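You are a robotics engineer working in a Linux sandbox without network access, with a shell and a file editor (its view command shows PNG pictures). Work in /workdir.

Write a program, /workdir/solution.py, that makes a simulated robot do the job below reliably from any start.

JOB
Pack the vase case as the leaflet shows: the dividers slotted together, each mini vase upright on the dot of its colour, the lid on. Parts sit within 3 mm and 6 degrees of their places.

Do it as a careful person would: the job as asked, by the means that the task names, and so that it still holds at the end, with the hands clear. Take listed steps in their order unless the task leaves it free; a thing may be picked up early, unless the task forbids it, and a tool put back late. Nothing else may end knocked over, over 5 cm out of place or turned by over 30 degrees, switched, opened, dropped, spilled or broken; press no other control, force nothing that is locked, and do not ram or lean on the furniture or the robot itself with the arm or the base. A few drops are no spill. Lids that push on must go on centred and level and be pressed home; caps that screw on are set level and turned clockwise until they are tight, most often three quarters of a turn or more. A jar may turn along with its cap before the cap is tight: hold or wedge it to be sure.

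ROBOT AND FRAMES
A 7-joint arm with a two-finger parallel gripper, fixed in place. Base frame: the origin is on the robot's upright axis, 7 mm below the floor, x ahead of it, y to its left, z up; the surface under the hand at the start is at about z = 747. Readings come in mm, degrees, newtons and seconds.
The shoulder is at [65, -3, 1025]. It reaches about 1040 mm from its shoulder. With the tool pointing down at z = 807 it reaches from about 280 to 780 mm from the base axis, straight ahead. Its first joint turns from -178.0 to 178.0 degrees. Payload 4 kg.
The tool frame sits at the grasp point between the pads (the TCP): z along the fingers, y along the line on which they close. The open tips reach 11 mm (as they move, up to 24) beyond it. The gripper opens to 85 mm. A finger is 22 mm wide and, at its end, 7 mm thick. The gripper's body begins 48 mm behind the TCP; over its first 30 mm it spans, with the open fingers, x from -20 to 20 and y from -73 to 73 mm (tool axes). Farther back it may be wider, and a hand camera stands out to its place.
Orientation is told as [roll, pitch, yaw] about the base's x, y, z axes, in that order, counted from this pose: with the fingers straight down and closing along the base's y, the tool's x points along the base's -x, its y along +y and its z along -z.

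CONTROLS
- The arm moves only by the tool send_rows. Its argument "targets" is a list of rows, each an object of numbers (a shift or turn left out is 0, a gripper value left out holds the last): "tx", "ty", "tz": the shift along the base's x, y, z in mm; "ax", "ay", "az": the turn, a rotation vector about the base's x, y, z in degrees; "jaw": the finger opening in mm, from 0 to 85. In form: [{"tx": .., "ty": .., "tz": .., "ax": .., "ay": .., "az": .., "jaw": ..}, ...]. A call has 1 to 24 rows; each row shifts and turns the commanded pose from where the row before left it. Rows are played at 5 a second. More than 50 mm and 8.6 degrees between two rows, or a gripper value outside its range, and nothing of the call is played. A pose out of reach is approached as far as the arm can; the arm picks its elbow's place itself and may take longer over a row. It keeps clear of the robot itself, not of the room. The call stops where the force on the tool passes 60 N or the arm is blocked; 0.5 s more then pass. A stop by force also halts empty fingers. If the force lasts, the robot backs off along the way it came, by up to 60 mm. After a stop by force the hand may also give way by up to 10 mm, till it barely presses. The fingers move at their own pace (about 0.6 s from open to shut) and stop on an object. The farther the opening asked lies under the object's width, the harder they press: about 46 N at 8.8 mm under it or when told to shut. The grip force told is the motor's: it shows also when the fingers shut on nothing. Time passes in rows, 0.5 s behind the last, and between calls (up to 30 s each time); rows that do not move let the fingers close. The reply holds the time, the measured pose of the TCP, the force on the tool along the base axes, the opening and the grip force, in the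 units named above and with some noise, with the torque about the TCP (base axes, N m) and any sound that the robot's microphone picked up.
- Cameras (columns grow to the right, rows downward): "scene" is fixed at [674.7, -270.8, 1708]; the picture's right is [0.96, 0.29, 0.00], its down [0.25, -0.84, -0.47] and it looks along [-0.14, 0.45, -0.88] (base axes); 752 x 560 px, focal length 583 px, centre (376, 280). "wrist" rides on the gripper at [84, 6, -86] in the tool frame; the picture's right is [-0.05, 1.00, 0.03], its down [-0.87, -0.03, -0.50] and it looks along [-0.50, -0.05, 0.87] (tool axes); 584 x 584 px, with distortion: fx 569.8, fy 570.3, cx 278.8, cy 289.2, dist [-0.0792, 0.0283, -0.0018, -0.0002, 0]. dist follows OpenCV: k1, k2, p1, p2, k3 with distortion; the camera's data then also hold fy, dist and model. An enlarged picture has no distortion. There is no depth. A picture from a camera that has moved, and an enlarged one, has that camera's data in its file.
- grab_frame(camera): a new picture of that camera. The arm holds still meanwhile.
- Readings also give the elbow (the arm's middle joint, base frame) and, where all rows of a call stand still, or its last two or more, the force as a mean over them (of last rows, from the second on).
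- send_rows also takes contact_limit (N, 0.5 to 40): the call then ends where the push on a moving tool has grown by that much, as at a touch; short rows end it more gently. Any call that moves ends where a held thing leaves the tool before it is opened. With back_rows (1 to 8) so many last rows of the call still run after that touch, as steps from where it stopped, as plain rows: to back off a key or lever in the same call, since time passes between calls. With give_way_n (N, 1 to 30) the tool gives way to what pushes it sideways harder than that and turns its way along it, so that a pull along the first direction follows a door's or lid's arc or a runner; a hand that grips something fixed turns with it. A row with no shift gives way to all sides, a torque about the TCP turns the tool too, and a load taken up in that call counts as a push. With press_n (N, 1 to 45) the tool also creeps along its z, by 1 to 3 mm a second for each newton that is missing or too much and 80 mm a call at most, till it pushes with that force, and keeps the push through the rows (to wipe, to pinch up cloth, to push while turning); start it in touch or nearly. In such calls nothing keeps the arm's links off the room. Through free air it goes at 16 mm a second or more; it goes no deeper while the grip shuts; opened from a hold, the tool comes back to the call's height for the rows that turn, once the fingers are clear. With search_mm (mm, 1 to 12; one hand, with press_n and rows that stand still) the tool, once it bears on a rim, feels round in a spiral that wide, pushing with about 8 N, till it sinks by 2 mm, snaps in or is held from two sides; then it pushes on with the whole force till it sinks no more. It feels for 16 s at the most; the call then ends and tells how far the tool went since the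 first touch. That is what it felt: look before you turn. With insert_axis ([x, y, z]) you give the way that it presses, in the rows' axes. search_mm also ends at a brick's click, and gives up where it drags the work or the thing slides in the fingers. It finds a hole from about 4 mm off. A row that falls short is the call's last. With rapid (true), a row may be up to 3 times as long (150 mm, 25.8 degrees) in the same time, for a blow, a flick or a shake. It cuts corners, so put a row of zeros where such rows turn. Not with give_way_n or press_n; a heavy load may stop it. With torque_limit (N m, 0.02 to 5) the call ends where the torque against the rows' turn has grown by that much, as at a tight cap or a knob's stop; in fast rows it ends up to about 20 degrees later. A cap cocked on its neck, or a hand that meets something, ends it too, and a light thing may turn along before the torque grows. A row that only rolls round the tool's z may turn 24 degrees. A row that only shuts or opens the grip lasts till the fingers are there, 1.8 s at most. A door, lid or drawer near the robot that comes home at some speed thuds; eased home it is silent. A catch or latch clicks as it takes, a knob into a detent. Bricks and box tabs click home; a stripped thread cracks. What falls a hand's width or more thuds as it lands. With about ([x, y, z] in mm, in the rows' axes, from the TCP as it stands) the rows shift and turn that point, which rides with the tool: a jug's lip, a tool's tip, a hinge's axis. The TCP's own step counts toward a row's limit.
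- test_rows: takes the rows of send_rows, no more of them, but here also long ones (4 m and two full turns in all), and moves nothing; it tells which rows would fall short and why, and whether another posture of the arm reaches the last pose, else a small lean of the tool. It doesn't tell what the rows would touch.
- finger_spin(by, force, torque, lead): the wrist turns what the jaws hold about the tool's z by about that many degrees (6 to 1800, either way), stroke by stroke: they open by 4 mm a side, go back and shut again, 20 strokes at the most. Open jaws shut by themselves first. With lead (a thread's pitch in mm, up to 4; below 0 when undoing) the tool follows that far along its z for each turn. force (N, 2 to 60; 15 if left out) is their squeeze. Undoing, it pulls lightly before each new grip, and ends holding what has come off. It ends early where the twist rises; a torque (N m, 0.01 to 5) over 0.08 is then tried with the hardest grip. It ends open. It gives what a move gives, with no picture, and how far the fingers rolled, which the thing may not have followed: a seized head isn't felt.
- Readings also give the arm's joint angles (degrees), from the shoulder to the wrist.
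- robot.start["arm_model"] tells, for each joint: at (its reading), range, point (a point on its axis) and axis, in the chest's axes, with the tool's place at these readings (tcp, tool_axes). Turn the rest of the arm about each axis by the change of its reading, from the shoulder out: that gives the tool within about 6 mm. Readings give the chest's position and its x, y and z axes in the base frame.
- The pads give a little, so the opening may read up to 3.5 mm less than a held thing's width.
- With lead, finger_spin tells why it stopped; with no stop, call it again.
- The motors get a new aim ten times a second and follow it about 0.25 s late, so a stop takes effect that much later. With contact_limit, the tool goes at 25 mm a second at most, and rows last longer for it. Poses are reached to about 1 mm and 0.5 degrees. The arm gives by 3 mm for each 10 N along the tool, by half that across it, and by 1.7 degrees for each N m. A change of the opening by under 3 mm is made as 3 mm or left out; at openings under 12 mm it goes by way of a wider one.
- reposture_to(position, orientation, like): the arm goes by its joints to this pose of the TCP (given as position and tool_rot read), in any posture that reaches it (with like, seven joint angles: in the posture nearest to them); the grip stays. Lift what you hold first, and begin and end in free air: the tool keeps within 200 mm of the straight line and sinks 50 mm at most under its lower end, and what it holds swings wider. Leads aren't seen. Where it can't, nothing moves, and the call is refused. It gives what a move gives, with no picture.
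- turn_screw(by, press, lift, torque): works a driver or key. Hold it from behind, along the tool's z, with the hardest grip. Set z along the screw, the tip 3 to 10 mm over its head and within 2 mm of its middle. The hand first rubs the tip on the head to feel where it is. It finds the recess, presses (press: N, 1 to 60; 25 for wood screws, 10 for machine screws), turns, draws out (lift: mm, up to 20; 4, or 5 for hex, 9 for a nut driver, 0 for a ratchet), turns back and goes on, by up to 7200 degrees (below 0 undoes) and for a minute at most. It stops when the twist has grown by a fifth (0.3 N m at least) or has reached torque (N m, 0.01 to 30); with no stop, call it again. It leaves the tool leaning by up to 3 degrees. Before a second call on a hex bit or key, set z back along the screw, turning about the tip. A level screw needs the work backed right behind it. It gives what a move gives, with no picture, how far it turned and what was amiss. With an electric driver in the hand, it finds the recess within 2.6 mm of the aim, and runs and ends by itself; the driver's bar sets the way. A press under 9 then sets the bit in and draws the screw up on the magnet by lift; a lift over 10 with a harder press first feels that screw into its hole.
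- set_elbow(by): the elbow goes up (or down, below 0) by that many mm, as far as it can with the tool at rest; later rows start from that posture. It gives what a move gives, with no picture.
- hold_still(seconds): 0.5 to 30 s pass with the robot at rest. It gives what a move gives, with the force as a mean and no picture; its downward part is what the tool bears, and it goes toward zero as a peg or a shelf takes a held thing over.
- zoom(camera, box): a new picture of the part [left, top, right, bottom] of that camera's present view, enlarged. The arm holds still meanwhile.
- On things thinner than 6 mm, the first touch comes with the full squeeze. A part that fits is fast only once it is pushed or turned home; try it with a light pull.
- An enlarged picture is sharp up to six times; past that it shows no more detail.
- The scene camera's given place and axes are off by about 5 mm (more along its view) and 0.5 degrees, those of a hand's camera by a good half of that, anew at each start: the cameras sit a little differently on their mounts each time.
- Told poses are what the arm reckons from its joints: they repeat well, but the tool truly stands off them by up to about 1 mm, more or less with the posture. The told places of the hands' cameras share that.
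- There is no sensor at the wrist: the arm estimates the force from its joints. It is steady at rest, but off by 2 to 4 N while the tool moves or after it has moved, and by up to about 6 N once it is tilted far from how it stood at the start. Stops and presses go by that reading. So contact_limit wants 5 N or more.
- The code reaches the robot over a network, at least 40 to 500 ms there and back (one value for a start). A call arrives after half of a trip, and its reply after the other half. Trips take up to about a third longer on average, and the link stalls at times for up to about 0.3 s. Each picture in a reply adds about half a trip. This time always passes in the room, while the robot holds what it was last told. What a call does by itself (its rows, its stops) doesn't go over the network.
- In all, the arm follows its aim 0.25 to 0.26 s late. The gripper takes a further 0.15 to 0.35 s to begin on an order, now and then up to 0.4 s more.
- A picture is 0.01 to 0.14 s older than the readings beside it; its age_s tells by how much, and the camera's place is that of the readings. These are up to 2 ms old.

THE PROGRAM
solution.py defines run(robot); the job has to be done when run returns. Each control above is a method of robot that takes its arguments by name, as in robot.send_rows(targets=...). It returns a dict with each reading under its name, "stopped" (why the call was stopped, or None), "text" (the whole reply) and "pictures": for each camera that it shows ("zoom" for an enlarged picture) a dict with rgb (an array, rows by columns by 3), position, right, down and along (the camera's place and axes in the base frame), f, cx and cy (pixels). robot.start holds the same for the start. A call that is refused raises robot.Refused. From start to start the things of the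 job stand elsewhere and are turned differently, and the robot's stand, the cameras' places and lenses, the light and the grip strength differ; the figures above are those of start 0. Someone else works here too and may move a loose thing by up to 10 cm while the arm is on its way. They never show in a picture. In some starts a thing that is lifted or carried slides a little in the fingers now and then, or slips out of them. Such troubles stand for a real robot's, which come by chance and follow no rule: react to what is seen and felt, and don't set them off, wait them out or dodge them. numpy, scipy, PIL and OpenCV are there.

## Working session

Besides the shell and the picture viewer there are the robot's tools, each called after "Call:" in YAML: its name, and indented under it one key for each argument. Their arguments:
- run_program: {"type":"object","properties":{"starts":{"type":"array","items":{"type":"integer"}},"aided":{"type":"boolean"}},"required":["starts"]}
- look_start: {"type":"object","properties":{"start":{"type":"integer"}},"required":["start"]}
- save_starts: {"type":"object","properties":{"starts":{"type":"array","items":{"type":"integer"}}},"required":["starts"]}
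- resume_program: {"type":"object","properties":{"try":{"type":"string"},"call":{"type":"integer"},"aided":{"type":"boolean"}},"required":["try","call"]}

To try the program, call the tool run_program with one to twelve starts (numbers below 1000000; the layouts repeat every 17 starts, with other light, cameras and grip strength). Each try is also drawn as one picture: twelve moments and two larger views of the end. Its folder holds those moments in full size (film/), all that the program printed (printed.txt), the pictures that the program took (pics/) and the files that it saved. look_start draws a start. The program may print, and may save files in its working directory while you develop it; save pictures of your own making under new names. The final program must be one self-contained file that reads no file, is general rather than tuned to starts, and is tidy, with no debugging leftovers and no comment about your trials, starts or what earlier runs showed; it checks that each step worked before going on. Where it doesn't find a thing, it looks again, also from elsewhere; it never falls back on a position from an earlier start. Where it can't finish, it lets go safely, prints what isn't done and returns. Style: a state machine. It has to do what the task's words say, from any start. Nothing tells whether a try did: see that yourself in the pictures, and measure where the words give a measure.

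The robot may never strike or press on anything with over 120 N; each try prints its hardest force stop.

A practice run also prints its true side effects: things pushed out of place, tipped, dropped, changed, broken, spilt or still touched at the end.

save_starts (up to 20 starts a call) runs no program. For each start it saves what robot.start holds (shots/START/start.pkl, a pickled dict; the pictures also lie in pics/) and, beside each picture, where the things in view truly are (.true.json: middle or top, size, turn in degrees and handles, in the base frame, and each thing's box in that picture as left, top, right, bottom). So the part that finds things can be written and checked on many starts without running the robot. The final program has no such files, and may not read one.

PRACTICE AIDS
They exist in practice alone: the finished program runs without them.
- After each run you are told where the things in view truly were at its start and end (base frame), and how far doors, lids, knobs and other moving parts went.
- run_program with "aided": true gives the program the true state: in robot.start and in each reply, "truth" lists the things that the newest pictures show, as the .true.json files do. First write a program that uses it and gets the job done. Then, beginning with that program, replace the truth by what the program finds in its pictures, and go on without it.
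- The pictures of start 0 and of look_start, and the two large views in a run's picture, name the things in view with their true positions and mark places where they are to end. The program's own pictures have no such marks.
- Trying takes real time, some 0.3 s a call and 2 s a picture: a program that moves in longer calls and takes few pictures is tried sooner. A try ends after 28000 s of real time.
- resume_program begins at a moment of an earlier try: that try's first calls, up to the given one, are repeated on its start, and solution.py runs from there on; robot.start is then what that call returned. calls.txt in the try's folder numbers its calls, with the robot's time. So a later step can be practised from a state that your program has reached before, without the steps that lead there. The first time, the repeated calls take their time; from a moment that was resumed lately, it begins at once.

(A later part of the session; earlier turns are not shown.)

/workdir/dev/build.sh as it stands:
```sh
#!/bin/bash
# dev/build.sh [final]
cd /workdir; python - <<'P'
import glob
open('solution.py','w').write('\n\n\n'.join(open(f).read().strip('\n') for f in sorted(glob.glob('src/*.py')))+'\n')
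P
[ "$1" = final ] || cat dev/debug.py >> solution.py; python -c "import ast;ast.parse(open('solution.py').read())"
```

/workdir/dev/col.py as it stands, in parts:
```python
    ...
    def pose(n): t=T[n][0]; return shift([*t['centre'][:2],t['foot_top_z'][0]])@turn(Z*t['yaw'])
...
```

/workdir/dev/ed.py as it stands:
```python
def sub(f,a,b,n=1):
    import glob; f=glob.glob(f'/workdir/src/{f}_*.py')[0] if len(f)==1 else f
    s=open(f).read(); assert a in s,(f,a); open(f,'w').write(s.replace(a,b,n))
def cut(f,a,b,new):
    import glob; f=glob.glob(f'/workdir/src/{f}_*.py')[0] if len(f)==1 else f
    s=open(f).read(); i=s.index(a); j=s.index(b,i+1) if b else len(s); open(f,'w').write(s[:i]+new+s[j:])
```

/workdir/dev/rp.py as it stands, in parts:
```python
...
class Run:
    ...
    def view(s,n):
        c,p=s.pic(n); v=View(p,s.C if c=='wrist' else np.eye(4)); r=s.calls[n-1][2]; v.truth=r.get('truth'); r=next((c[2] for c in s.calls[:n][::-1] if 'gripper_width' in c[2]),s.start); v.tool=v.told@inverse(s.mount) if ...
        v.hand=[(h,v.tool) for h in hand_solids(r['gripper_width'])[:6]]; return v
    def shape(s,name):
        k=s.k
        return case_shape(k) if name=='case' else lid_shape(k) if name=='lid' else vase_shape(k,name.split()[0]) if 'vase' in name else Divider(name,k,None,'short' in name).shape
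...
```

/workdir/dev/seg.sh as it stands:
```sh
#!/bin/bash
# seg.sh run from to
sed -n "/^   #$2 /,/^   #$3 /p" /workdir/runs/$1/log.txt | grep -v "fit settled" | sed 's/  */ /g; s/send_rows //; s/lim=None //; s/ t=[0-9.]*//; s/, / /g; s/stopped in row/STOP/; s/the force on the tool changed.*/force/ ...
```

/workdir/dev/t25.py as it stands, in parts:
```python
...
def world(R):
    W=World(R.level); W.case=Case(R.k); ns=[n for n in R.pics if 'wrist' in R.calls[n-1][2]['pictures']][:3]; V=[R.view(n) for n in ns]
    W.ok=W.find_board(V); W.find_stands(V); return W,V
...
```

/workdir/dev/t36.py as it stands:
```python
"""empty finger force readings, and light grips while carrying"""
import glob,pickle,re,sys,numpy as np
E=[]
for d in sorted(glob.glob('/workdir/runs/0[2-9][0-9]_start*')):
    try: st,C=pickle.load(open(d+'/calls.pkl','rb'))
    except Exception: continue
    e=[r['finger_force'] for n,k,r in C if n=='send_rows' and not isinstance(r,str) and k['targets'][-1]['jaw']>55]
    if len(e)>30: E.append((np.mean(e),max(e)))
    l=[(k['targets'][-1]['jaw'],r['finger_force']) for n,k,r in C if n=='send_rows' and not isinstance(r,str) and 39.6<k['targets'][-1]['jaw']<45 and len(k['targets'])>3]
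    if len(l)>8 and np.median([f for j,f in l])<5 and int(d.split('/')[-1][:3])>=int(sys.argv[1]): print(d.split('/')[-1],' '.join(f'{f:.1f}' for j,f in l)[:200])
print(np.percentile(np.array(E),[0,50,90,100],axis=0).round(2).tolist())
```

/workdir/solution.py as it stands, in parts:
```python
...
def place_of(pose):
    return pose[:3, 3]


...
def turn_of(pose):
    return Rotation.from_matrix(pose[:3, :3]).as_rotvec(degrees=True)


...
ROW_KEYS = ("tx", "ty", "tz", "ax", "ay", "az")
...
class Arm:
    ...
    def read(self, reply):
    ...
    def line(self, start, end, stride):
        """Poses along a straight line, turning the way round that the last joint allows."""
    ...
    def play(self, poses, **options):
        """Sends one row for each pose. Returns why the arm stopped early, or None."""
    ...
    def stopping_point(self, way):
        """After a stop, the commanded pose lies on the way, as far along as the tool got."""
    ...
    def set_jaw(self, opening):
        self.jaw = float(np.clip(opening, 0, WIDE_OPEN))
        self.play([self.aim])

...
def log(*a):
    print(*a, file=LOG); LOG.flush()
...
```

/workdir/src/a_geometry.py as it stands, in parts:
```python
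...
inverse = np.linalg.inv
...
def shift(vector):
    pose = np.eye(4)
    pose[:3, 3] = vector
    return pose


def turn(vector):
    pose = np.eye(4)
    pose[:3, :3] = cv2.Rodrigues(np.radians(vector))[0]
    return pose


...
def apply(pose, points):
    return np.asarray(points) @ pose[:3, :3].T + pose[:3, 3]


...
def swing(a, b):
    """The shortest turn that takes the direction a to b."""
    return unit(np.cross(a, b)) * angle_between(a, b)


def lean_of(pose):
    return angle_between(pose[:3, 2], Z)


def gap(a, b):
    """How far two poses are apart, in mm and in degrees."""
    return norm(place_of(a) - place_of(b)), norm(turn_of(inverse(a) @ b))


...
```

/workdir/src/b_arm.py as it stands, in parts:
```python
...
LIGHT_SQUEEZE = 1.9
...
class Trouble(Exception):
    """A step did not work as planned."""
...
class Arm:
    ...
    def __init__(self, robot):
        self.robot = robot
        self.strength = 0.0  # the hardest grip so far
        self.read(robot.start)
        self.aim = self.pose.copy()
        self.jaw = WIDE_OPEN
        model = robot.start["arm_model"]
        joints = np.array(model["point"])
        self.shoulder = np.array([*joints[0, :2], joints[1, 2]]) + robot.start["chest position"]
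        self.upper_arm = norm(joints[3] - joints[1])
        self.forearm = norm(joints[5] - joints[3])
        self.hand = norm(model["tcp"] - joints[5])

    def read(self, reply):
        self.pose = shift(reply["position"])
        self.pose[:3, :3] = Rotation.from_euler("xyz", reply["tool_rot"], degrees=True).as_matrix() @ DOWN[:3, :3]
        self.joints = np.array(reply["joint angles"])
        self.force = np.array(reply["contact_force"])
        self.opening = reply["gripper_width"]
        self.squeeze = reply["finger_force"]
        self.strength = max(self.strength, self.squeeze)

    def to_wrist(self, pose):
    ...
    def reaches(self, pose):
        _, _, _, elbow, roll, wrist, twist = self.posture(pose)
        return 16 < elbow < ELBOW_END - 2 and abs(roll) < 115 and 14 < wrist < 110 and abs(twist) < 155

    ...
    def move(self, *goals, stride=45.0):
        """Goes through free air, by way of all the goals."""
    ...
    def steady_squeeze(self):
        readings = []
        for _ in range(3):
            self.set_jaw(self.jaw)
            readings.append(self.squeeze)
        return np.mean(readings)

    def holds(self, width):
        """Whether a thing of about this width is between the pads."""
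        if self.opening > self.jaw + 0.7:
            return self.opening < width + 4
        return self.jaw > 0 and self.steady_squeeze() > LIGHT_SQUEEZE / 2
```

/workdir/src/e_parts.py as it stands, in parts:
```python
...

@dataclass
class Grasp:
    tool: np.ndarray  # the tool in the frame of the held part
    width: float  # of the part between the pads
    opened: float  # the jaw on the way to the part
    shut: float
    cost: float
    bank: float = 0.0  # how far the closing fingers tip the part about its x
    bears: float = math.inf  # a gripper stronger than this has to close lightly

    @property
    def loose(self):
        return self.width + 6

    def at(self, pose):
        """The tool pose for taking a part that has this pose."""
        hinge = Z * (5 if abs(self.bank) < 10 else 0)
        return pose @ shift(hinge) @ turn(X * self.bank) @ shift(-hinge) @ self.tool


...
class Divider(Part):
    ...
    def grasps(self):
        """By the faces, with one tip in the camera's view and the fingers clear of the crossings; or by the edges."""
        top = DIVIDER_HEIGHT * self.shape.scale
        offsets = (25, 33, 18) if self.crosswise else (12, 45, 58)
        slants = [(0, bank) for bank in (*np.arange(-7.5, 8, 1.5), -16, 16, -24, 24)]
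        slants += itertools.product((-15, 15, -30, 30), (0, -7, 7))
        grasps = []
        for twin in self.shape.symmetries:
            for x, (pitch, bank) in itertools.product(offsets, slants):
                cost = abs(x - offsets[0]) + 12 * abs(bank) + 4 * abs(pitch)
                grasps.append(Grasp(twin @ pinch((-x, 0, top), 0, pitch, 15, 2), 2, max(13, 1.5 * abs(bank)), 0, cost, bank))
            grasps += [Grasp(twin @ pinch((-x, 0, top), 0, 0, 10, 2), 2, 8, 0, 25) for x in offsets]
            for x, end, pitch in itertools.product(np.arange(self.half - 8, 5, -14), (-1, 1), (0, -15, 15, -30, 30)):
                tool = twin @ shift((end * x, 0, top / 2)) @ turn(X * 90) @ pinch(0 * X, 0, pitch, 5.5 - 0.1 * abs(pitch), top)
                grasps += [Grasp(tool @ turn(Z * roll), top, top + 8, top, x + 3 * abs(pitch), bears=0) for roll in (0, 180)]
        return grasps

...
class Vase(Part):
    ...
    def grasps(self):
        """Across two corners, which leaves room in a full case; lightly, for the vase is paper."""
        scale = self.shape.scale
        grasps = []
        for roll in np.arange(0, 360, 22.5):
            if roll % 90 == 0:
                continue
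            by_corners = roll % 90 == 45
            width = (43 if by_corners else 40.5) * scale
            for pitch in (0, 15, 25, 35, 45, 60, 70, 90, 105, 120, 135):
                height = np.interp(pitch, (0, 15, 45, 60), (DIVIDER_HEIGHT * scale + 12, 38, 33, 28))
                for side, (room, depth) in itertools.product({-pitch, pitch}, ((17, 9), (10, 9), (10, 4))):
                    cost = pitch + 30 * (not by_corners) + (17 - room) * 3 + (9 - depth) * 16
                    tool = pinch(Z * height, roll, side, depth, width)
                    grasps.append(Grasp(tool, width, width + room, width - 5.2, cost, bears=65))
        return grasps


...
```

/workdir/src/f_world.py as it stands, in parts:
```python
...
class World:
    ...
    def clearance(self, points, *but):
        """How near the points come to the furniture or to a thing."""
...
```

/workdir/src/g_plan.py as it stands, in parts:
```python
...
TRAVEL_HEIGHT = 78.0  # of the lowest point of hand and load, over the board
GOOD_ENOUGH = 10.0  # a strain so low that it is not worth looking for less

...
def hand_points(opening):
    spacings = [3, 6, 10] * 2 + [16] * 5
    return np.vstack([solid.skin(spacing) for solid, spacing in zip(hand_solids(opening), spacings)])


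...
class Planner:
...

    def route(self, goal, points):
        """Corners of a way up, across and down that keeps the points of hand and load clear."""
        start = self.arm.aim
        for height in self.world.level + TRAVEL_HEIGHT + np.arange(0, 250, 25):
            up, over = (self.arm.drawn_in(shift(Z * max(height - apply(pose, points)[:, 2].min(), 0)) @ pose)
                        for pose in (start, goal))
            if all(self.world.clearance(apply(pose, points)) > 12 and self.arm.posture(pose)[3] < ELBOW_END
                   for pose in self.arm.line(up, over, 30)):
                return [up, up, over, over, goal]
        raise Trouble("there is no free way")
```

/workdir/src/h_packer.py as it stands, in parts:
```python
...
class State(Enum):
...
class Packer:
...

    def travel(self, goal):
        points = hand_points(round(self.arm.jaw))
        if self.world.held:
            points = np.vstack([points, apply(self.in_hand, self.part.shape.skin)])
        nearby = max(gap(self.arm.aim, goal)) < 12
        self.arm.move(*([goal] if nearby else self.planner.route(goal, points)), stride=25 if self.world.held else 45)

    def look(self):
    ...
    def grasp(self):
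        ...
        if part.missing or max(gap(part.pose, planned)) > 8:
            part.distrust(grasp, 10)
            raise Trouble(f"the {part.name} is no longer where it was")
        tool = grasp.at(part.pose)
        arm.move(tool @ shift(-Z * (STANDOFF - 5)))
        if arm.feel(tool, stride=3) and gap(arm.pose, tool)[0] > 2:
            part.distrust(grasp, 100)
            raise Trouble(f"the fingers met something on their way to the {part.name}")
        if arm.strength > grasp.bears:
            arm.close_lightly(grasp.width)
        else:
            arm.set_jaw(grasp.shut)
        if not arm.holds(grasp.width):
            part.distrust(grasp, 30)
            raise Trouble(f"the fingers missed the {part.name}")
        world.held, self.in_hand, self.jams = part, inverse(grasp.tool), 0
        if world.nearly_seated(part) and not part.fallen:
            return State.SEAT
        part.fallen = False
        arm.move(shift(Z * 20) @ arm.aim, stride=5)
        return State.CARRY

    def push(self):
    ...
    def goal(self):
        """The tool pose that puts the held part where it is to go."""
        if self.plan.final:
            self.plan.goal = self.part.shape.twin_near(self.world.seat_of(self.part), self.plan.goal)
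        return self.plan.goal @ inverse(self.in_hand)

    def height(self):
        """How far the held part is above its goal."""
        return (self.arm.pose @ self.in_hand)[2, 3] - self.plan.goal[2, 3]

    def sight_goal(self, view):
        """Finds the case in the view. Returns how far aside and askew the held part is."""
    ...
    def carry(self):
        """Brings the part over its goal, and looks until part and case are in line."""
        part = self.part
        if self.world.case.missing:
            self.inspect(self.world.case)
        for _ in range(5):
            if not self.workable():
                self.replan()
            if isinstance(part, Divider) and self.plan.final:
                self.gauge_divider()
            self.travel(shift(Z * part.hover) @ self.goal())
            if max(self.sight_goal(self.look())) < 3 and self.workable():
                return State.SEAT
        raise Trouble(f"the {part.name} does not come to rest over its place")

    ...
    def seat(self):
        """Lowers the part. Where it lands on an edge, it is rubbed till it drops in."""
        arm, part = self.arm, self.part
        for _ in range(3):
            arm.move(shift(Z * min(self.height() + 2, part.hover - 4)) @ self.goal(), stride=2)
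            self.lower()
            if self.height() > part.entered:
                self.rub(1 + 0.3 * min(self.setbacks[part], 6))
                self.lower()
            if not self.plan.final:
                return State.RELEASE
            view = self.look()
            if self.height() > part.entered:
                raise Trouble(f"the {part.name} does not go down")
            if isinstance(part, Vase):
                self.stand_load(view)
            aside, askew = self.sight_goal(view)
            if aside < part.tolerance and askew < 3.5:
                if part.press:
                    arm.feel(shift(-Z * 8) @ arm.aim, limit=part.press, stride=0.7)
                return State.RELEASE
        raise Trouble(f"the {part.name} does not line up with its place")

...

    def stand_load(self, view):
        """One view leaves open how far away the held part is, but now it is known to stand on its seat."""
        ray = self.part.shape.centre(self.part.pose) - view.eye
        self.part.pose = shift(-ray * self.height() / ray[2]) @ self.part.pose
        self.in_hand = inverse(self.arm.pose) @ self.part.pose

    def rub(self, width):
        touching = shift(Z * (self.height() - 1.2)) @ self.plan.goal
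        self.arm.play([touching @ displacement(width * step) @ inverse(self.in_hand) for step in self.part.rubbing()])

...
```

```bash
cd /workdir/dev && python - <<'E'
from ed import *
sub('b','''        self.strength = 0.0  # the hardest grip so far
''','')
sub('b','''        self.strength = max(self.strength, self.squeeze)
''','')
sub('b','''        if self.opening > self.jaw + 0.7:
            return self.opening < width + 4
        return self.jaw > 0 and self.steady_squeeze() > LIGHT_SQUEEZE / 2
''','''        return 0.7 < self.opening < width + 4 and self.steady_squeeze() > LIGHT_SQUEEZE / 5
''')
sub('e','''    shut: float
    cost: float
    bank: float = 0.0  # how far the closing fingers tip the part about its x
    bears: float = math.inf  # a gripper stronger than this has to close lightly
''','''    shut: float  # the jaw that holds the part, or GENTLY
    cost: float
    bank: float = 0.0  # how far the closing fingers tip the part about its x
''')
sub('e','''

@dataclass
class Grasp:''','''
GENTLY = None  # for what a firm grip would crush: the fingers shut only till they press


@dataclass
class Grasp:''')
sub('e','''top, top + 8, top, x + 3 * abs(pitch), bears=0)''','''top, top + 8, GENTLY, x + 3 * abs(pitch))''')
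sub('e','''width + room, width - 5.2, cost, bears=65)''','''width + room, GENTLY, cost)''')
sub('h','''        if arm.strength > grasp.bears:
''','''        if grasp.shut is GENTLY:
''')
sub('h','''        arm.move(shift(Z * 20) @ arm.aim, stride=5)
        return State.CARRY
''','''        arm.move(*self.planner.lift_off(self.moving_points()), stride=8)
        return State.CARRY
''')
sub('h','''    def travel(self, goal):
        points = hand_points(round(self.arm.jaw))
        if self.world.held:
            points = np.vstack([points, apply(self.in_hand, self.part.shape.skin)])
        nearby = max(gap(self.arm.aim, goal)) < 12
        self.arm.move(*([goal] if nearby else self.planner.route(goal, points)), stride=25 if self.world.held else 45)
''','''    def moving_points(self):
        """Points all over the hand and its load, in the tool frame."""
        load = [apply(self.in_hand, self.part.shape.skin)] if self.world.held else []
        return np.vstack([hand_points(round(self.arm.jaw)), *load])

    def travel(self, goal):
        nearby = max(gap(self.arm.aim, goal)) < 12
        corners = [goal] if nearby else self.planner.route(goal, self.moving_points())
        self.arm.move(*corners, stride=25 if self.world.held else 45)
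''')
sub('g','''    def route(self, goal, points):''','''    def lift_off(self, points):
        """Corners of a way that lifts a load and, while it is still low, takes it away from the table's edge."""
        board, lifted = self.world.board, shift(Z * 24) @ self.arm.aim
        too_near = EDGE_MARGIN - self.world.board_half[1] - (inverse(board) @ lifted)[1, 3]
        inward = (shift(board[:3, 1] * way) @ lifted for way in np.arange(10, too_near, 10))
        free = itertools.takewhile(lambda pose: self.arm.reaches(shift(Z * TRAVEL_HEIGHT) @ pose)
                                   and self.world.clearance(apply(pose, points)) > 10, inward)
        return [lifted, lifted, *list(free)[-1:]]

    def route(self, goal, points):''')
sub('g','''GOOD_ENOUGH =''','''EDGE_MARGIN = 80.0  # how far behind the board's front a load is raised to that height
GOOD_ENOUGH =''')
sub('h','''            if isinstance(part, Vase):
                self.stand_load(view)
            aside, askew = self.sight_goal(view)
            if aside < part.tolerance and askew < 3.5:
''','''            if self.lines_up(view):
''')
cut('h','''    def stand_load(self, view):''','''    def rub(''','''    def lines_up(self, view):
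        """Whether the lowered part is in line with its seat. A lid that has gone down cannot be otherwise."""
        if isinstance(self.part, Lid):
            return True
        if isinstance(self.part, Vase):
            self.stand_load(view)
        aside, askew = self.sight_goal(view)
        return aside < self.part.tolerance and askew < 3.5

    def stand_load(self, view):
        """One view is vague about the held part's distance and lean, but now it is known to stand on its seat."""
        part = self.part
        centre = part.shape.centre(part.pose)
        ray = centre - view.eye
        upright = turn(swing(part.pose[:3, 2], Z) * (lean_of(part.pose) < 3))
        part.pose = shift(centre - ray * self.height() / ray[2]) @ upright @ shift(-centre) @ part.pose
        self.in_hand = inverse(self.arm.pose) @ part.pose

''')
sub('h','''            self.travel(shift(Z * part.hover) @ self.goal())
            if max(self.sight_goal''','''            self.travel(shift(Z * part.hover) @ self.goal())
            if not self.arm.holds(self.plan.grasp.width):
                raise Trouble(f"the {part.name} is no longer in the fingers")
            if max(self.sight_goal''')
E
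./build.sh; grep -n "bears\|strength" ../src/*.py | grep -v "d_vision"; sed -n 1,12p ../src/e_parts.py
```

```text
# ------------------------------------------------------------------- parts

GENTLY = None  # for what a firm grip would crush: the fingers shut only till they press


@dataclass
class Grasp:
    tool: np.ndarray  # the tool in the frame of the held part
    width: float  # of the part between the pads
    opened: float  # the jaw on the way to the part
    shut: float  # the jaw that holds the part, or GENTLY
    cost: float
```

Call:
run_program:
  starts: [154,161,162,163,164,165,166,167,168,169]
  aided: true

```text
start 154: the program ran to its end; ended at 1111 s after 614 calls; force stops 0; side effects: none; picture: runs/039_start154/film.png
truly, at the start (base frame, mm): vase case middle [607.0, 268.0, 766.0], turned -90.0 degrees; long divider middle [686.0, 377.0, 764.0], turned 135.0 degrees; short divider middle [493.0, 485.0, 764.0], turned 139.0 degrees; short divider middle [536.0, 509.0, 764.0], turned 138.0 degrees; red mini vase middle [497.0, 157.0, 773.0], turned -159.0 degrees; orange mini vase middle [789.0, -54.0, 777.0], turned -89.0 degrees; yellow mini vase middle [676.0, 36.0, 777.0], turned 132.0 degrees; green mini vase middle [780.0, 259.0, 777.0], turned 33.0 degrees; blue mini vase middle [732.0, 163.0, 777.0], turned -34.0 degrees; purple mini vase middle [906.0, 138.0, 777.0], turned 97.0 degrees; clear case lid middle [333.0, 448.0, 781.0], turned -98.0 degrees; blue project board middle [613.0, 297.0, 749.0], turned -45.0 degrees
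truly, at the end (base frame, mm): vase case middle [612.0, 215.0, 766.0], turned -90.0 degrees; long divider middle [612.0, 215.0, 770.0], turned 90.0 degrees; short divider middle [612.0, 189.0, 770.0], turned 180.0 degrees; short divider middle [612.0, 240.0, 770.0], turned 180.0 degrees; red mini vase middle [638.0, 265.0, 783.0], turned -90.0 degrees; orange mini vase middle [636.0, 214.0, 783.0], turned -90.0 degrees; yellow mini vase middle [636.0, 164.0, 783.0], turned 180.0 degrees; green mini vase middle [588.0, 265.0, 783.0], turned -1.0 degrees; blue mini vase middle [586.0, 215.0, 783.0], turned -90.0 degrees; purple mini vase middle [586.0, 164.0, 783.0], turned 180.0 degrees; clear case lid middle [612.0, 214.0, 804.0], turned -90.0 degrees; blue project board middle [613.0, 297.0, 749.0], turned -45.0 degrees; vase case leaflet middle [856.0, 466.0, 874.0], turned -43.0 degrees

start 161: the program ran to its end; ended at 946 s after 611 calls; force stops 0; side effects: none; picture: runs/039_start161/film.png
truly, at the start (base frame, mm): vase case middle [464.0, 265.0, 766.0], turned -64.0 degrees; long divider middle [582.0, 364.0, 764.0], turned 132.0 degrees; short divider middle [421.0, 495.0, 764.0], turned 132.0 degrees; short divider middle [442.0, 532.0, 764.0], turned 130.0 degrees; red mini vase middle [793.0, 62.0, 776.0], turned -48.0 degrees; orange mini vase middle [713.0, 272.0, 776.0], turned 161.0 degrees; yellow mini vase middle [630.0, 238.0, 776.0], turned 114.0 degrees; green mini vase middle [766.0, -69.0, 762.0], turned -149.0 degrees; blue mini vase middle [549.0, -8.0, 771.0], turned 4.0 degrees; purple mini vase middle [511.0, 111.0, 776.0], turned 94.0 degrees; clear case lid middle [306.0, 467.0, 780.0], turned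 -82.0 degrees; blue project board middle [513.0, 302.0, 749.0], turned -48.0 degrees
truly, at the end (base frame, mm): vase case middle [465.0, 267.0, 766.0], turned -64.0 degrees; long divider middle [465.0, 267.0, 769.0], turned -64.0 degrees; short divider middle [475.0, 246.0, 769.0], turned 26.0 degrees; short divider middle [454.0, 289.0, 769.0], turned 26.0 degrees; red mini vase middle [464.0, 322.0, 782.0], turned -64.0 degrees; orange mini vase middle [487.0, 278.0, 782.0], turned 116.0 degrees; yellow mini vase middle [508.0, 235.0, 782.0], turned -154.0 degrees; green mini vase middle [422.0, 299.0, 782.0], turned 116.0 degrees; blue mini vase middle [444.0, 256.0, 782.0], turned -154.0 degrees; purple mini vase middle [465.0, 213.0, 782.0], turned 116.0 degrees; clear case lid middle [465.0, 267.0, 802.0], turned -63.0 degrees; blue project board middle [513.0, 302.0, 749.0], turned -48.0 degrees; vase case leaflet middle [792.0, 476.0, 874.0], turned -47.0 degrees

start 162: the program ran to its end; ended at 756 s after 498 calls; force stops 0; side effects: none; picture: runs/039_start162/film.png
truly, at the start (base frame, mm): vase case middle [470.0, 264.0, 776.0], turned -131.0 degrees; long divider middle [605.0, 354.0, 774.0], turned 132.0 degrees; short divider middle [449.0, 503.0, 774.0], turned 130.0 degrees; short divider middle [489.0, 517.0, 774.0], turned 142.0 degrees; red mini vase middle [628.0, 145.0, 787.0], turned -21.0 degrees; orange mini vase middle [734.0, -47.0, 787.0], turned 121.0 degrees; yellow mini vase middle [601.0, -9.0, 787.0], turned 150.0 degrees; green mini vase middle [641.0, 77.0, 787.0], turned -7.0 degrees; blue mini vase middle [795.0, 113.0, 787.0], turned 100.0 degrees; purple mini vase middle [712.0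, 301.0, 787.0], turned 20.0 degrees; clear case lid middle [333.0, 376.0, 791.0], turned -97.0 degrees
truly, at the end (base frame, mm): vase case middle [470.0, 264.0, 776.0], turned -132.0 degrees; long divider middle [470.0, 263.0, 780.0], turned -132.0 degrees; short divider middle [486.0, 283.0, 780.0], turned -42.0 degrees; short divider middle [453.0, 244.0, 780.0], turned 138.0 degrees; red mini vase middle [524.0, 285.0, 793.0], turned -41.0 degrees; orange mini vase middle [489.0, 246.0, 793.0], turned 138.0 degrees; yellow mini vase middle [455.0, 208.0, 793.0], turned 138.0 degrees; green mini vase middle [485.0, 319.0, 793.0], turned 48.0 degrees; blue mini vase middle [452.0, 280.0, 793.0], turned -41.0 degrees; purple mini vase middle [416.0, 243.0, 793.0], turned -42.0 degrees; clear case lid middle [470.0, 264.0, 815.0], turned -132.0 degrees; blue project board middle [541.0, 295.0, 758.0], turned -50.0 degrees; vase case leaflet middle [842.0, 433.0, 883.0], turned -59.0 degrees

start 163: the program ran to its end; ended at 926 s after 484 calls; force stops 0; side effects: none; picture: runs/039_start163/film.png
truly, at the start (base frame, mm): vase case middle [446.0, 221.0, 764.0], turned -74.0 degrees; long divider middle [621.0, 342.0, 762.0], turned 132.0 degrees; short divider middle [460.0, 465.0, 762.0], turned 137.0 degrees; short divider middle [473.0, 513.0, 762.0], turned 131.0 degrees; red mini vase middle [673.0, 180.0, 774.0], turned -14.0 degrees; orange mini vase middle [626.0, -10.0, 770.0], turned -87.0 degrees; yellow mini vase middle [886.0, 93.0, 774.0], turned -19.0 degrees; green mini vase middle [568.0, 80.0, 774.0], turned -19.0 degrees; blue mini vase middle [705.0, 1.0, 774.0], turned 129.0 degrees; purple mini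 vase middle [760.0, 165.0, 774.0], turned -137.0 degrees; clear case lid middle [255.0, 423.0, 778.0], turned 75.0 degrees; blue project board middle [570.0, 280.0, 747.0], turned -43.0 degrees
truly, at the end (base frame, mm): vase case middle [447.0, 222.0, 764.0], turned -73.0 degrees; long divider middle [447.0, 221.0, 768.0], turned -74.0 degrees; short divider middle [440.0, 244.0, 768.0], turned 17.0 degrees; short divider middle [454.0, 198.0, 768.0], turned -163.0 degrees; red mini vase middle [456.0, 275.0, 780.0], turned -74.0 degrees; orange mini vase middle [470.0, 228.0, 780.0], turned -73.0 degrees; yellow mini vase middle [484.0, 183.0, 780.0], turned 106.0 degrees; green mini vase middle [410.0, 261.0, 780.0], turned 16.0 degrees; blue mini vase middle [423.0, 214.0, 780.0], turned 106.0 degrees; purple mini vase middle [438.0, 169.0, 780.0], turned -74.0 degrees; clear case lid middle [448.0, 222.0, 801.0], turned 107.0 degrees; blue project board middle [570.0, 280.0, 747.0], turned -43.0 degrees; vase case leaflet middle [786.0, 501.0, 872.0], turned -49.0 degrees

start 164: the program ran to its end; ended at 807 s after 479 calls; force stops 0; side effects: none; picture: runs/039_start164/film.png
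truly, at the start (base frame, mm): vase case middle [487.0, 191.0, 768.0], turned 39.0 degrees; long divider middle [609.0, 300.0, 766.0], turned 129.0 degrees; short divider middle [446.0, 417.0, 766.0], turned 131.0 degrees; short divider middle [495.0, 454.0, 766.0], turned 127.0 degrees; red mini vase middle [838.0, 19.0, 778.0], turned -12.0 degrees; orange mini vase middle [801.0, 118.0, 778.0], turned -17.0 degrees; yellow mini vase middle [565.0, 53.0, 778.0], turned -19.0 degrees; green mini vase middle [735.0, -62.0, 778.0], turned -156.0 degrees; blue mini vase middle [700.0, 218.0, 778.0], turned -84.0 degrees; purple mini vase middle [627.0, 19.0, 778.0], turned 93.0 degrees; clear case lid middle [266.0, 422.0, 782.0], turned 131.0 degrees
truly, at the end (base frame, mm): vase case middle [488.0, 192.0, 768.0], turned 39.0 degrees; long divider middle [489.0, 193.0, 772.0], turned -141.0 degrees; short divider middle [507.0, 208.0, 772.0], turned -51.0 degrees; short divider middle [470.0, 177.0, 772.0], turned -51.0 degrees; red mini vase middle [436.0, 181.0, 784.0], turned -51.0 degrees; orange mini vase middle [473.0, 212.0, 784.0], turned 39.0 degrees; yellow mini vase middle [510.0, 241.0, 784.0], turned -51.0 degrees; green mini vase middle [466.0, 143.0, 784.0], turned -51.0 degrees; blue mini vase middle [503.0, 174.0, 784.0], turned -51.0 degrees; purple mini vase middle [541.0, 205.0, 784.0], turned -141.0 degrees; clear case lid middle [488.0, 193.0, 804.0], turned 39.0 degrees; blue project board middle [537.0, 241.0, 752.0], turned -51.0 degrees; vase case leaflet middle [729.0, 473.0, 876.0], turned -44.0 degrees

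start 165: the program ran to its end; ended at 814 s after 546 calls; force stops 0; side effects: none; picture: runs/039_start165/film.png
truly, at the start (base frame, mm): vase case middle [489.0, 387.0, 763.0], turned 49.0 degrees; long divider middle [615.0, 433.0, 761.0], turned 138.0 degrees; short divider middle [470.0, 549.0, 761.0], turned 140.0 degrees; short divider middle [494.0, 563.0, 761.0], turned 126.0 degrees; red mini vase middle [640.0, 108.0, 774.0], turned -79.0 degrees; orange mini vase middle [880.0, 124.0, 774.0], turned 79.0 degrees; yellow mini vase middle [825.0, 155.0, 774.0], turned 31.0 degrees; green mini vase middle [702.0, 320.0, 774.0], turned 57.0 degrees; blue mini vase middle [605.0, 261.0, 774.0], turned 4.0 degrees; purple mini vase middle [732.0, 67.0, 774.0], turned -109.0 degrees; clear case lid middle [279.0, 506.0, 778.0], turned 16.0 degrees; blue project board middle [549.0, 345.0, 746.0], turned -48.0 degrees
truly, at the end (base frame, mm): vase case middle [489.0, 387.0, 763.0], turned 49.0 degrees; long divider middle [489.0, 388.0, 767.0], turned -131.0 degrees; short divider middle [472.0, 369.0, 767.0], turned -41.0 degrees; short divider middle [505.0, 406.0, 767.0], turned -41.0 degrees; red mini vase middle [436.0, 366.0, 780.0], turned 49.0 degrees; orange mini vase middle [469.0, 404.0, 780.0], turned 49.0 degrees; yellow mini vase middle [503.0, 442.0, 780.0], turned 49.0 degrees; green mini vase middle [475.0, 333.0, 780.0], turned 138.0 degrees; blue mini vase middle [507.0, 371.0, 780.0], turned -41.0 degrees; purple mini vase middle [540.0, 408.0, 780.0], turned -41.0 degrees; clear case lid middle [488.0, 387.0, 801.0], turned 49.0 degrees; blue project board middle [549.0, 345.0, 746.0], turned -48.0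 degrees; vase case leaflet middle [769.0, 588.0, 871.0], turned -45.0 degrees

start 166: the program ran to its end; ended at 832 s after 465 calls; force stops 0; side effects: none; picture: runs/039_start166/film.png
truly, at the start (base frame, mm): vase case middle [329.0, 328.0, 774.0], turned 84.0 degrees; long divider middle [446.0, 484.0, 772.0], turned 141.0 degrees; short divider middle [280.0, 604.0, 772.0], turned 140.0 degrees; short divider middle [294.0, 633.0, 772.0], turned 158.0 degrees; red mini vase middle [670.0, 376.0, 785.0], turned 111.0 degrees; orange mini vase middle [246.0, 454.0, 785.0], turned 139.0 degrees; yellow mini vase middle [532.0, 257.0, 785.0], turned -7.0 degrees; green mini vase middle [664.0, 104.0, 785.0], turned -40.0 degrees; blue mini vase middle [569.0, 84.0, 785.0], turned 87.0 degrees; purple mini vase middle [644.0, 204.0, 785.0], turned -117.0 degrees; clear case lid middle [128.0, 504.0, 789.0], turned 65.0 degrees; blue project board middle [404.0, 419.0, 757.0], turned -40.0 degrees
truly, at the end (base frame, mm): vase case middle [331.0, 329.0, 774.0], turned 84.0 degrees; long divider middle [331.0, 328.0, 778.0], turned 84.0 degrees; short divider middle [334.0, 353.0, 778.0], turned 175.0 degrees; short divider middle [329.0, 303.0, 778.0], turned -6.0 degrees; red mini vase middle [302.0, 280.0, 791.0], turned 175.0 degrees; orange mini vase middle [306.0, 330.0, 791.0], turned 85.0 degrees; yellow mini vase middle [311.0, 381.0, 791.0], turned -5.0 degrees; green mini vase middle [352.0, 275.0, 791.0], turned -5.0 degrees; blue mini vase middle [357.0, 326.0, 791.0], turned 86.0 degrees; purple mini vase middle [361.0, 376.0, 791.0], turned -95.0 degrees; clear case lid middle [330.0, 328.0, 812.0],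 turned 84.0 degrees; blue project board middle [404.0, 419.0, 757.0], turned -40.0 degrees; vase case leaflet middle [531.0, 699.0, 881.0], turned -44.0 degrees

start 167: the program ran to its end; ended at 1038 s after 629 calls; force stops 0; side effects: none; picture: runs/039_start167/film.png
truly, at the start (base frame, mm): vase case middle [459.0, 243.0, 770.0], turned -51.0 degrees; long divider middle [590.0, 320.0, 769.0], turned 132.0 degrees; short divider middle [443.0, 459.0, 769.0], turned 133.0 degrees; short divider middle [442.0, 497.0, 769.0], turned 138.0 degrees; red mini vase middle [685.0, 47.0, 781.0], turned -12.0 degrees; orange mini vase middle [528.0, -27.0, 777.0], turned -75.0 degrees; yellow mini vase middle [781.0, 58.0, 781.0], turned -47.0 degrees; green mini vase middle [440.0, 101.0, 781.0], turned 173.0 degrees; blue mini vase middle [551.0, 83.0, 781.0], turned 40.0 degrees; purple mini vase middle [782.0, -124.0, 766.0], turned -104.0 degrees; clear case lid middle [237.0, 453.0, 785.0], turned -146.0 degrees; blue project board middle [517.0, 256.0, 753.0], turned -48.0 degrees
truly, at the end (base frame, mm): vase case middle [384.0, 275.0, 770.0], turned -51.0 degrees; long divider middle [384.0, 275.0, 774.0], turned -51.0 degrees; short divider middle [368.0, 295.0, 774.0], turned 39.0 degrees; short divider middle [399.0, 255.0, 774.0], turned -141.0 degrees; red mini vase middle [371.0, 330.0, 787.0], turned -51.0 degrees; orange mini vase middle [404.0, 292.0, 787.0], turned -51.0 degrees; yellow mini vase middle [436.0, 253.0, 787.0], turned -52.0 degrees; green mini vase middle [332.0, 299.0, 787.0], turned 129.0 degrees; blue mini vase middle [363.0, 259.0, 787.0], turned 39.0 degrees; purple mini vase middle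 [395.0, 220.0, 787.0], turned 129.0 degrees; clear case lid middle [384.0, 275.0, 809.0], turned -51.0 degrees; blue project board middle [517.0, 256.0, 753.0], turned -48.0 degrees; vase case leaflet middle [694.0, 488.0, 878.0], turned -46.0 degrees

start 168: the program ran to its end; ended at 790 s after 464 calls; force stops 0; side effects: none; picture: runs/039_start168/film.png
truly, at the start (base frame, mm): vase case middle [467.0, 211.0, 769.0], turned -143.0 degrees; long divider middle [586.0, 325.0, 767.0], turned 136.0 degrees; short divider middle [387.0, 440.0, 767.0], turned 120.0 degrees; short divider middle [435.0, 476.0, 767.0], turned 142.0 degrees; red mini vase middle [632.0, 28.0, 780.0], turned 18.0 degrees; orange mini vase middle [727.0, 201.0, 780.0], turned -33.0 degrees; yellow mini vase middle [703.0, -112.0, 780.0], turned -101.0 degrees; green mini vase middle [814.0, 99.0, 780.0], turned -83.0 degrees; blue mini vase middle [768.0, 10.0, 780.0], turned -136.0 degrees; purple mini vase middle [681.0, 284.0, 780.0], turned 177.0 degrees; clear case lid middle [320.0, 358.0, 785.0], turned 142.0 degrees; blue project board middle [517.0, 253.0, 752.0], turned -44.0 degrees
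truly, at the end (base frame, mm): vase case middle [466.0, 212.0, 769.0], turned -143.0 degrees; long divider middle [466.0, 212.0, 773.0], turned -143.0 degrees; short divider middle [446.0, 196.0, 773.0], turned -53.0 degrees; short divider middle [487.0, 227.0, 773.0], turned 127.0 degrees; red mini vase middle [522.0, 222.0, 786.0], turned 37.0 degrees; orange mini vase middle [482.0, 191.0, 786.0], turned -53.0 degrees; yellow mini vase middle [440.0, 160.0, 786.0], turned -143.0 degrees; green mini vase middle [492.0, 262.0, 786.0], turned -143.0 degrees; blue mini vase middle [451.0, 232.0, 786.0], turned -53.0 degrees; purple mini vase middle [410.0, 200.0, 786.0], turned -143.0 degrees; clear case lid middle [466.0, 211.0, 808.0], turned 37.0 degrees; blue project board middle [517.0, 253.0, 752.0], turned -44.0 degrees; vase case leaflet middle [731.0, 489.0, 876.0], turned -33.0 degrees

start 169: the program ran to its end; ended at 909 s after 525 calls; force stops 0; side effects: none; picture: runs/039_start169/film.png
truly, at the start (base frame, mm): vase case middle [486.0, 265.0, 773.0], turned -139.0 degrees; long divider middle [586.0, 383.0, 771.0], turned 141.0 degrees; short divider middle [392.0, 457.0, 771.0], turned 150.0 degrees; short divider middle [425.0, 498.0, 771.0], turned 124.0 degrees; red mini vase middle [695.0, 199.0, 784.0], turned 55.0 degrees; orange mini vase middle [612.0, 246.0, 784.0], turned 128.0 degrees; yellow mini vase middle [698.0, 301.0, 784.0], turned -144.0 degrees; green mini vase middle [595.0, 93.0, 784.0], turned 75.0 degrees; blue mini vase middle [865.0, 105.0, 784.0], turned -85.0 degrees; purple mini vase middle [769.0, -13.0, 784.0], turned 0.0 degrees; clear case lid middle [246.0, 409.0, 788.0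], turned -76.0 degrees
truly, at the end (base frame, mm): vase case middle [486.0, 266.0, 773.0], turned -139.0 degrees; long divider middle [487.0, 266.0, 777.0], turned -138.0 degrees; short divider middle [506.0, 283.0, 777.0], turned 131.0 degrees; short divider middle [468.0, 249.0, 777.0], turned -49.0 degrees; red mini vase middle [543.0, 280.0, 790.0], turned 41.0 degrees; orange mini vase middle [503.0, 247.0, 790.0], turned -138.0 degrees; yellow mini vase middle [465.0, 212.0, 790.0], turned -138.0 degrees; green mini vase middle [508.0, 318.0, 790.0], turned 42.0 degrees; blue mini vase middle [470.0, 285.0, 790.0], turned -138.0 degrees; purple mini vase middle [431.0, 252.0, 790.0], turned 42.0 degrees; clear case lid middle [486.0, 265.0, 812.0], turned -138.0 degrees; blue project board middle [523.0, 293.0, 756.0], turned -39.0 degrees; vase case leaflet middle [732.0, 536.0, 880.0], turned -50.0 degrees
```

```bash
cd /workdir && python dev/summ.py 039; cat dev/t29.py | head -30; cd dev; python t29.py '039*' 2>&1 | tail -14; ls /workdir/runs/039_start154
```

```text
039_start154 lid   #25 calibrate:views of case do not agree; #179 carry:held thing left tool; commanded pose; #243 carry:held thing left tool; commanded pos
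039_start161 lid   
039_start162 lid   #37 grasp:held thing left tool; commanded pose; #449 carry:held thing left tool; commanded pose
039_start163 lid   #60 grasp:first short is no longer where it was
039_start164 lid   
039_start165 lid   #234 grasp:orange is no longer where it was
039_start166 lid   
039_start167 lid   #25 calibrate:views of case do not agree
039_start168 lid   
039_start169 lid   
"""stats of the seat measurements"""
import re,glob,sys,numpy as np,collections
D=collections.defaultdict(list)
for p in sys.argv[1].split():
  for f in glob.glob(f'/workdir/runs/{p}*/log.txt'):
    seen=set()
    for m in re.finditer(r'sits (\w+) (\w+) (\S+) \[(.*?)\] \[(.*?)\]',open(f).read()):
        if m[1] in seen or float(m[3])<.35: continue
        seen.add(m[1]); k=m[1] if m[1] in('lid','long') else 'short' if m[1] in('first','second') else 'vase'
        D[k].append((np.linalg.norm(np.array(m[4].split(),float)),np.linalg.norm(np.array(m[5].split(),float))))
np.set_printoptions(precision=1,suppress=True)
for k,v in D.items(): v=np.array(v); print(k,len(v),np.median(v,0),np.sort(v[:,0])[-7:],np.sort(v[:,1])[-5:])
long 10 [0.3 0. ] [0.2 0.3 0.3 0.3 0.3 0.4 0.4] [0.  0.  0.  0.1 0.2]
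short 20 [0.6 0.1] [0.7 0.7 0.7 0.8 0.8 1.  1. ] [0.2 0.2 0.2 0.3 0.3]
vase 60 [0.7 0.2] [1.2 1.2 1.3 1.3 1.5 1.5 1.6] [0.6 0.6 0.7 0.8 1.1]
lid 10 [0.5 0.2] [0.4 0.5 0.5 0.7 0.7 1.1 4. ] [0.2 0.2 0.3 0.3 0.4]
calls.pkl
calls.txt
film
film.png
fits.pkl
log.txt
pics
printed.txt
solution.py
```

```bash
cd /workdir && python dev/t37.py 39; grep -H "sits lid" runs/039_*/log.txt | sed 's/runs.039_start//; s/.log.txt//; s/  */ /g'; for a in "154 179" "154 243" "162 449"; do set -- $a; dev/seg.sh 039_start$1 $(($2-1)) $(($2+1)) 110 | grep "#.*n="; done; python dev/t36.py 39 | cut -c1-150
```

```text
039_154 243 carry NAT orange h 132 moved [ 62. -74.] z 27.0 tilt 0
039_162 37 grasp NAT long h 63 moved [-7.  7.] z 15.0 tilt 0
154: sits lid ok 0.75 [-0.3 0. -0.3] [ 0. -0. -0.]
161: sits lid ok 0.74 [ 0.2 0.1 -0.2] [0. 0. 0.3]
162: sits lid ok 0.43 [-0.4 0.1 -0.2] [-0. -0. -0.2]
163: sits lid ok 0.66 [ 0.5 -0.3 -0.3] [ 0. -0. -0.]
164: sits lid ok 0.46 [ 0.4 0.1 -0.2] [-0. 0. 0.4]
165: sits lid ok 0.57 [-0.7 0.8 -0. ] [ 0. 0. -0.1]
166: sits lid OFF 0.60 [ 1.4 -1.1 3.6] [-0. -0.3 -0.1]
166: sits lid ok 0.70 [-0.4 0.8 0. ] [ 0. -0. 0.2]
167: sits lid ok 0.62 [-0. -0.3 -0.2] [ 0. -0. 0.1]
168: sits lid ok 0.57 [-0.5 -0.5 -0.2] [ 0. -0. -0.1]
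169: sits lid ok 0.59 [-0.2 0. -0.2] [0. 0. 0.2]
 #178 n=12 p=[716.7 77.6 827.2] r=[0.2 0.0 176.7] F=[0.1 -0.5 -0.3] w=42.0 4.4N 
 #179 n=13 p=[679.3 117.8 881.9] r=[0.2 0.3 -161.1] F=[0.0 -0.5 -0.4] w=42.0 3.9N STOP 8: the held thing left 
 #180 n=1 p=[679.3 117.8 882.2] r=[0.1 0.3 -161.1] F=[0.0 -0.6 -0.3] w=42.0 5.0N 
 #242 n=9 p=[814.3 -21.7 828.9] r=[0.3 15.1 135.8] F=[-0.6 0.1 1.0] w=42.7 2.1N 
 #243 n=19 p=[681.2 153.6 882.0] r=[-0.5 14.8 134.1] F=[0.8 -0.3 0.4] w=42.0 0.0N STOP 14: the held thing left
 #244 n=1 p=[681.2 153.4 882.0] r=[-0.5 14.8 134.1] F=[0.8 -0.3 0.4] w=42.0 0.1N 
 #448 n=4 p=[641.3 77.6 837.3] r=[-0.1 0.0 -141.7] F=[-1.1 -1.0 -0.3] w=44.0 3.3N 
 #449 n=18 p=[601.0 138.6 891.7] r=[0.1 0.2 -128.3] F=[0.0 -0.5 -0.4] w=44.0 2.4N STOP 8: the held thing left 
 #450 n=1 p=[600.9 138.8 891.9] r=[0.1 0.2 -128.3] F=[-0.9 -0.5 -0.9] w=44.0 2.6N 
039_start154 4.4 3.9 4.5 4.4 4.2 5.0 2.1 0.0 4.5 3.9 4.5 5.4 2.1 2.2 1.8 3.0 2.7 1.7 2.1 2.7 1.9 2.4 2.1 2.9 1.8 2.2 2.0 2.7
039_start162 3.0 2.7 2.1 3.1 2.7 2.7 2.5 3.8 2.7 3.2 2.6 3.2 2.5 2.9 2.8 3.9 2.9 3.0 2.7 2.7 3.0 3.3 2.4 3.0 2.8 2.4 3.8
039_start163 2.4 2.6 2.4 2.7 2.6 2.6 2.6 3.3 2.6 2.3 2.7 2.6 2.6 2.1 2.5 2.7 2.3 2.2 2.8 2.9 2.0 2.6 2.2 2.7
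039_start164 2.0 2.1 2.3 2.4 2.0 2.3 2.4 2.3 5.0 5.0 5.2 5.0 5.1 4.8 5.1 4.9 5.2 1.8 2.0 2.4 2.2
039_start165 2.5 2.7 2.0 2.3 3.1 2.8 3.6 3.4 2.9 2.6 2.4 3.0 3.0 2.8 2.8 2.8 2.8 2.1 2.0 2.4 2.3 2.0 2.8 2.9 2.4 2.5 2.5 2.7
039_start166 2.4 3.0 2.2 2.4 1.9 1.8 2.3 2.9 2.3 2.7 2.0 2.7 2.3 2.8 2.4 2.7 2.5 2.3 3.2 2.6 2.6 2.9 2.3 3.0
039_start167 2.7 2.6 2.5 3.1 2.3 2.8 2.8 2.7 2.2 2.3 2.5 3.4 2.0 2.3 2.2 2.8 6.0 6.6 6.1 6.4 2.3 2.2 2.6 2.5 2.3 2.7 2.9 3.1
039_start168 1.8 2.0 1.7 3.1 2.0 2.5 2.2 3.2 3.0 2.8 3.1 3.7 2.2 1.9 1.9 2.6 2.4 2.4 2.1 3.1 2.9 2.7 2.5 3.9
039_start169 1.7 1.8 1.6 3.0 5.1 5.2 4.9 5.4 1.3 1.8 1.6 3.1 2.3 2.3 1.7 2.7 2.6 2.0 2.6 2.1 2.0 2.6 2.8 3.9 3.2 3.0 2.9 3.1
[[0.04, 0.1], [0.06, 0.2], [0.07, 0.2], [0.07, 0.3]]
```

```bash
cd /workdir && cp -r src /tmp/src_bak5 && cat > dev/x5.py <<'E'

KINDS, LASTPART = (Divider,), 3
class Packer(Packer):
    def choose(self):
        if all(p.packed for p in self.world.parts[:LASTPART]): log('CHOOSE lid'); return State.DONE
        return super().choose()
    def carry(self):
        part,arm,W=self.part,self.arm,self.world
        if not hasattr(self,'rng'): self.rng=np.random.default_rng(int(abs(W.case.pose[0,3])*1000)); self.had=set()
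        rng=self.rng; first=part not in self.had; self.had.add(part)
        if not first or not isinstance(part,KINDS): return super().carry()
        poses=[arm.aim]
        for g in self.planner.route(shift(Z*part.hover)@self.goal(),self.moving_points()): poses+=arm.line(poses[-1],g,25)
        k=int(rng.integers(1,len(poses)-2)); jaw=arm.jaw
        if k>18: arm.play(poses[1:k-10]); poses=poses[k-11:]; k=11
        way=poses[:k+3]; steps=[np.r_[place_of(b)-place_of(a),turn_of(b@inverse(a))] for a,b in zip(way,way[1:])]
        r=self.robot.send_rows(targets=[dict(zip(ROW_KEYS,s.tolist()),jaw=float(jaw+(13 if i>=k-1 else 0))) for i,s in enumerate(steps)])
        arm.read(r); arm.aim=arm.stopping_point(way) if r['stopped'] else way[-1]; arm.set_jaw(jaw+13); arm.set_jaw(jaw)
        log('DROP',part.name,len(self.robot.calls),place_of(arm.pose@self.in_hand))
        raise Trouble(f"DROP {part.name} {k}/{len(poses)}")
E
dev/build.sh; cat dev/x5.py >> solution.py
```

```text
(no output)
```

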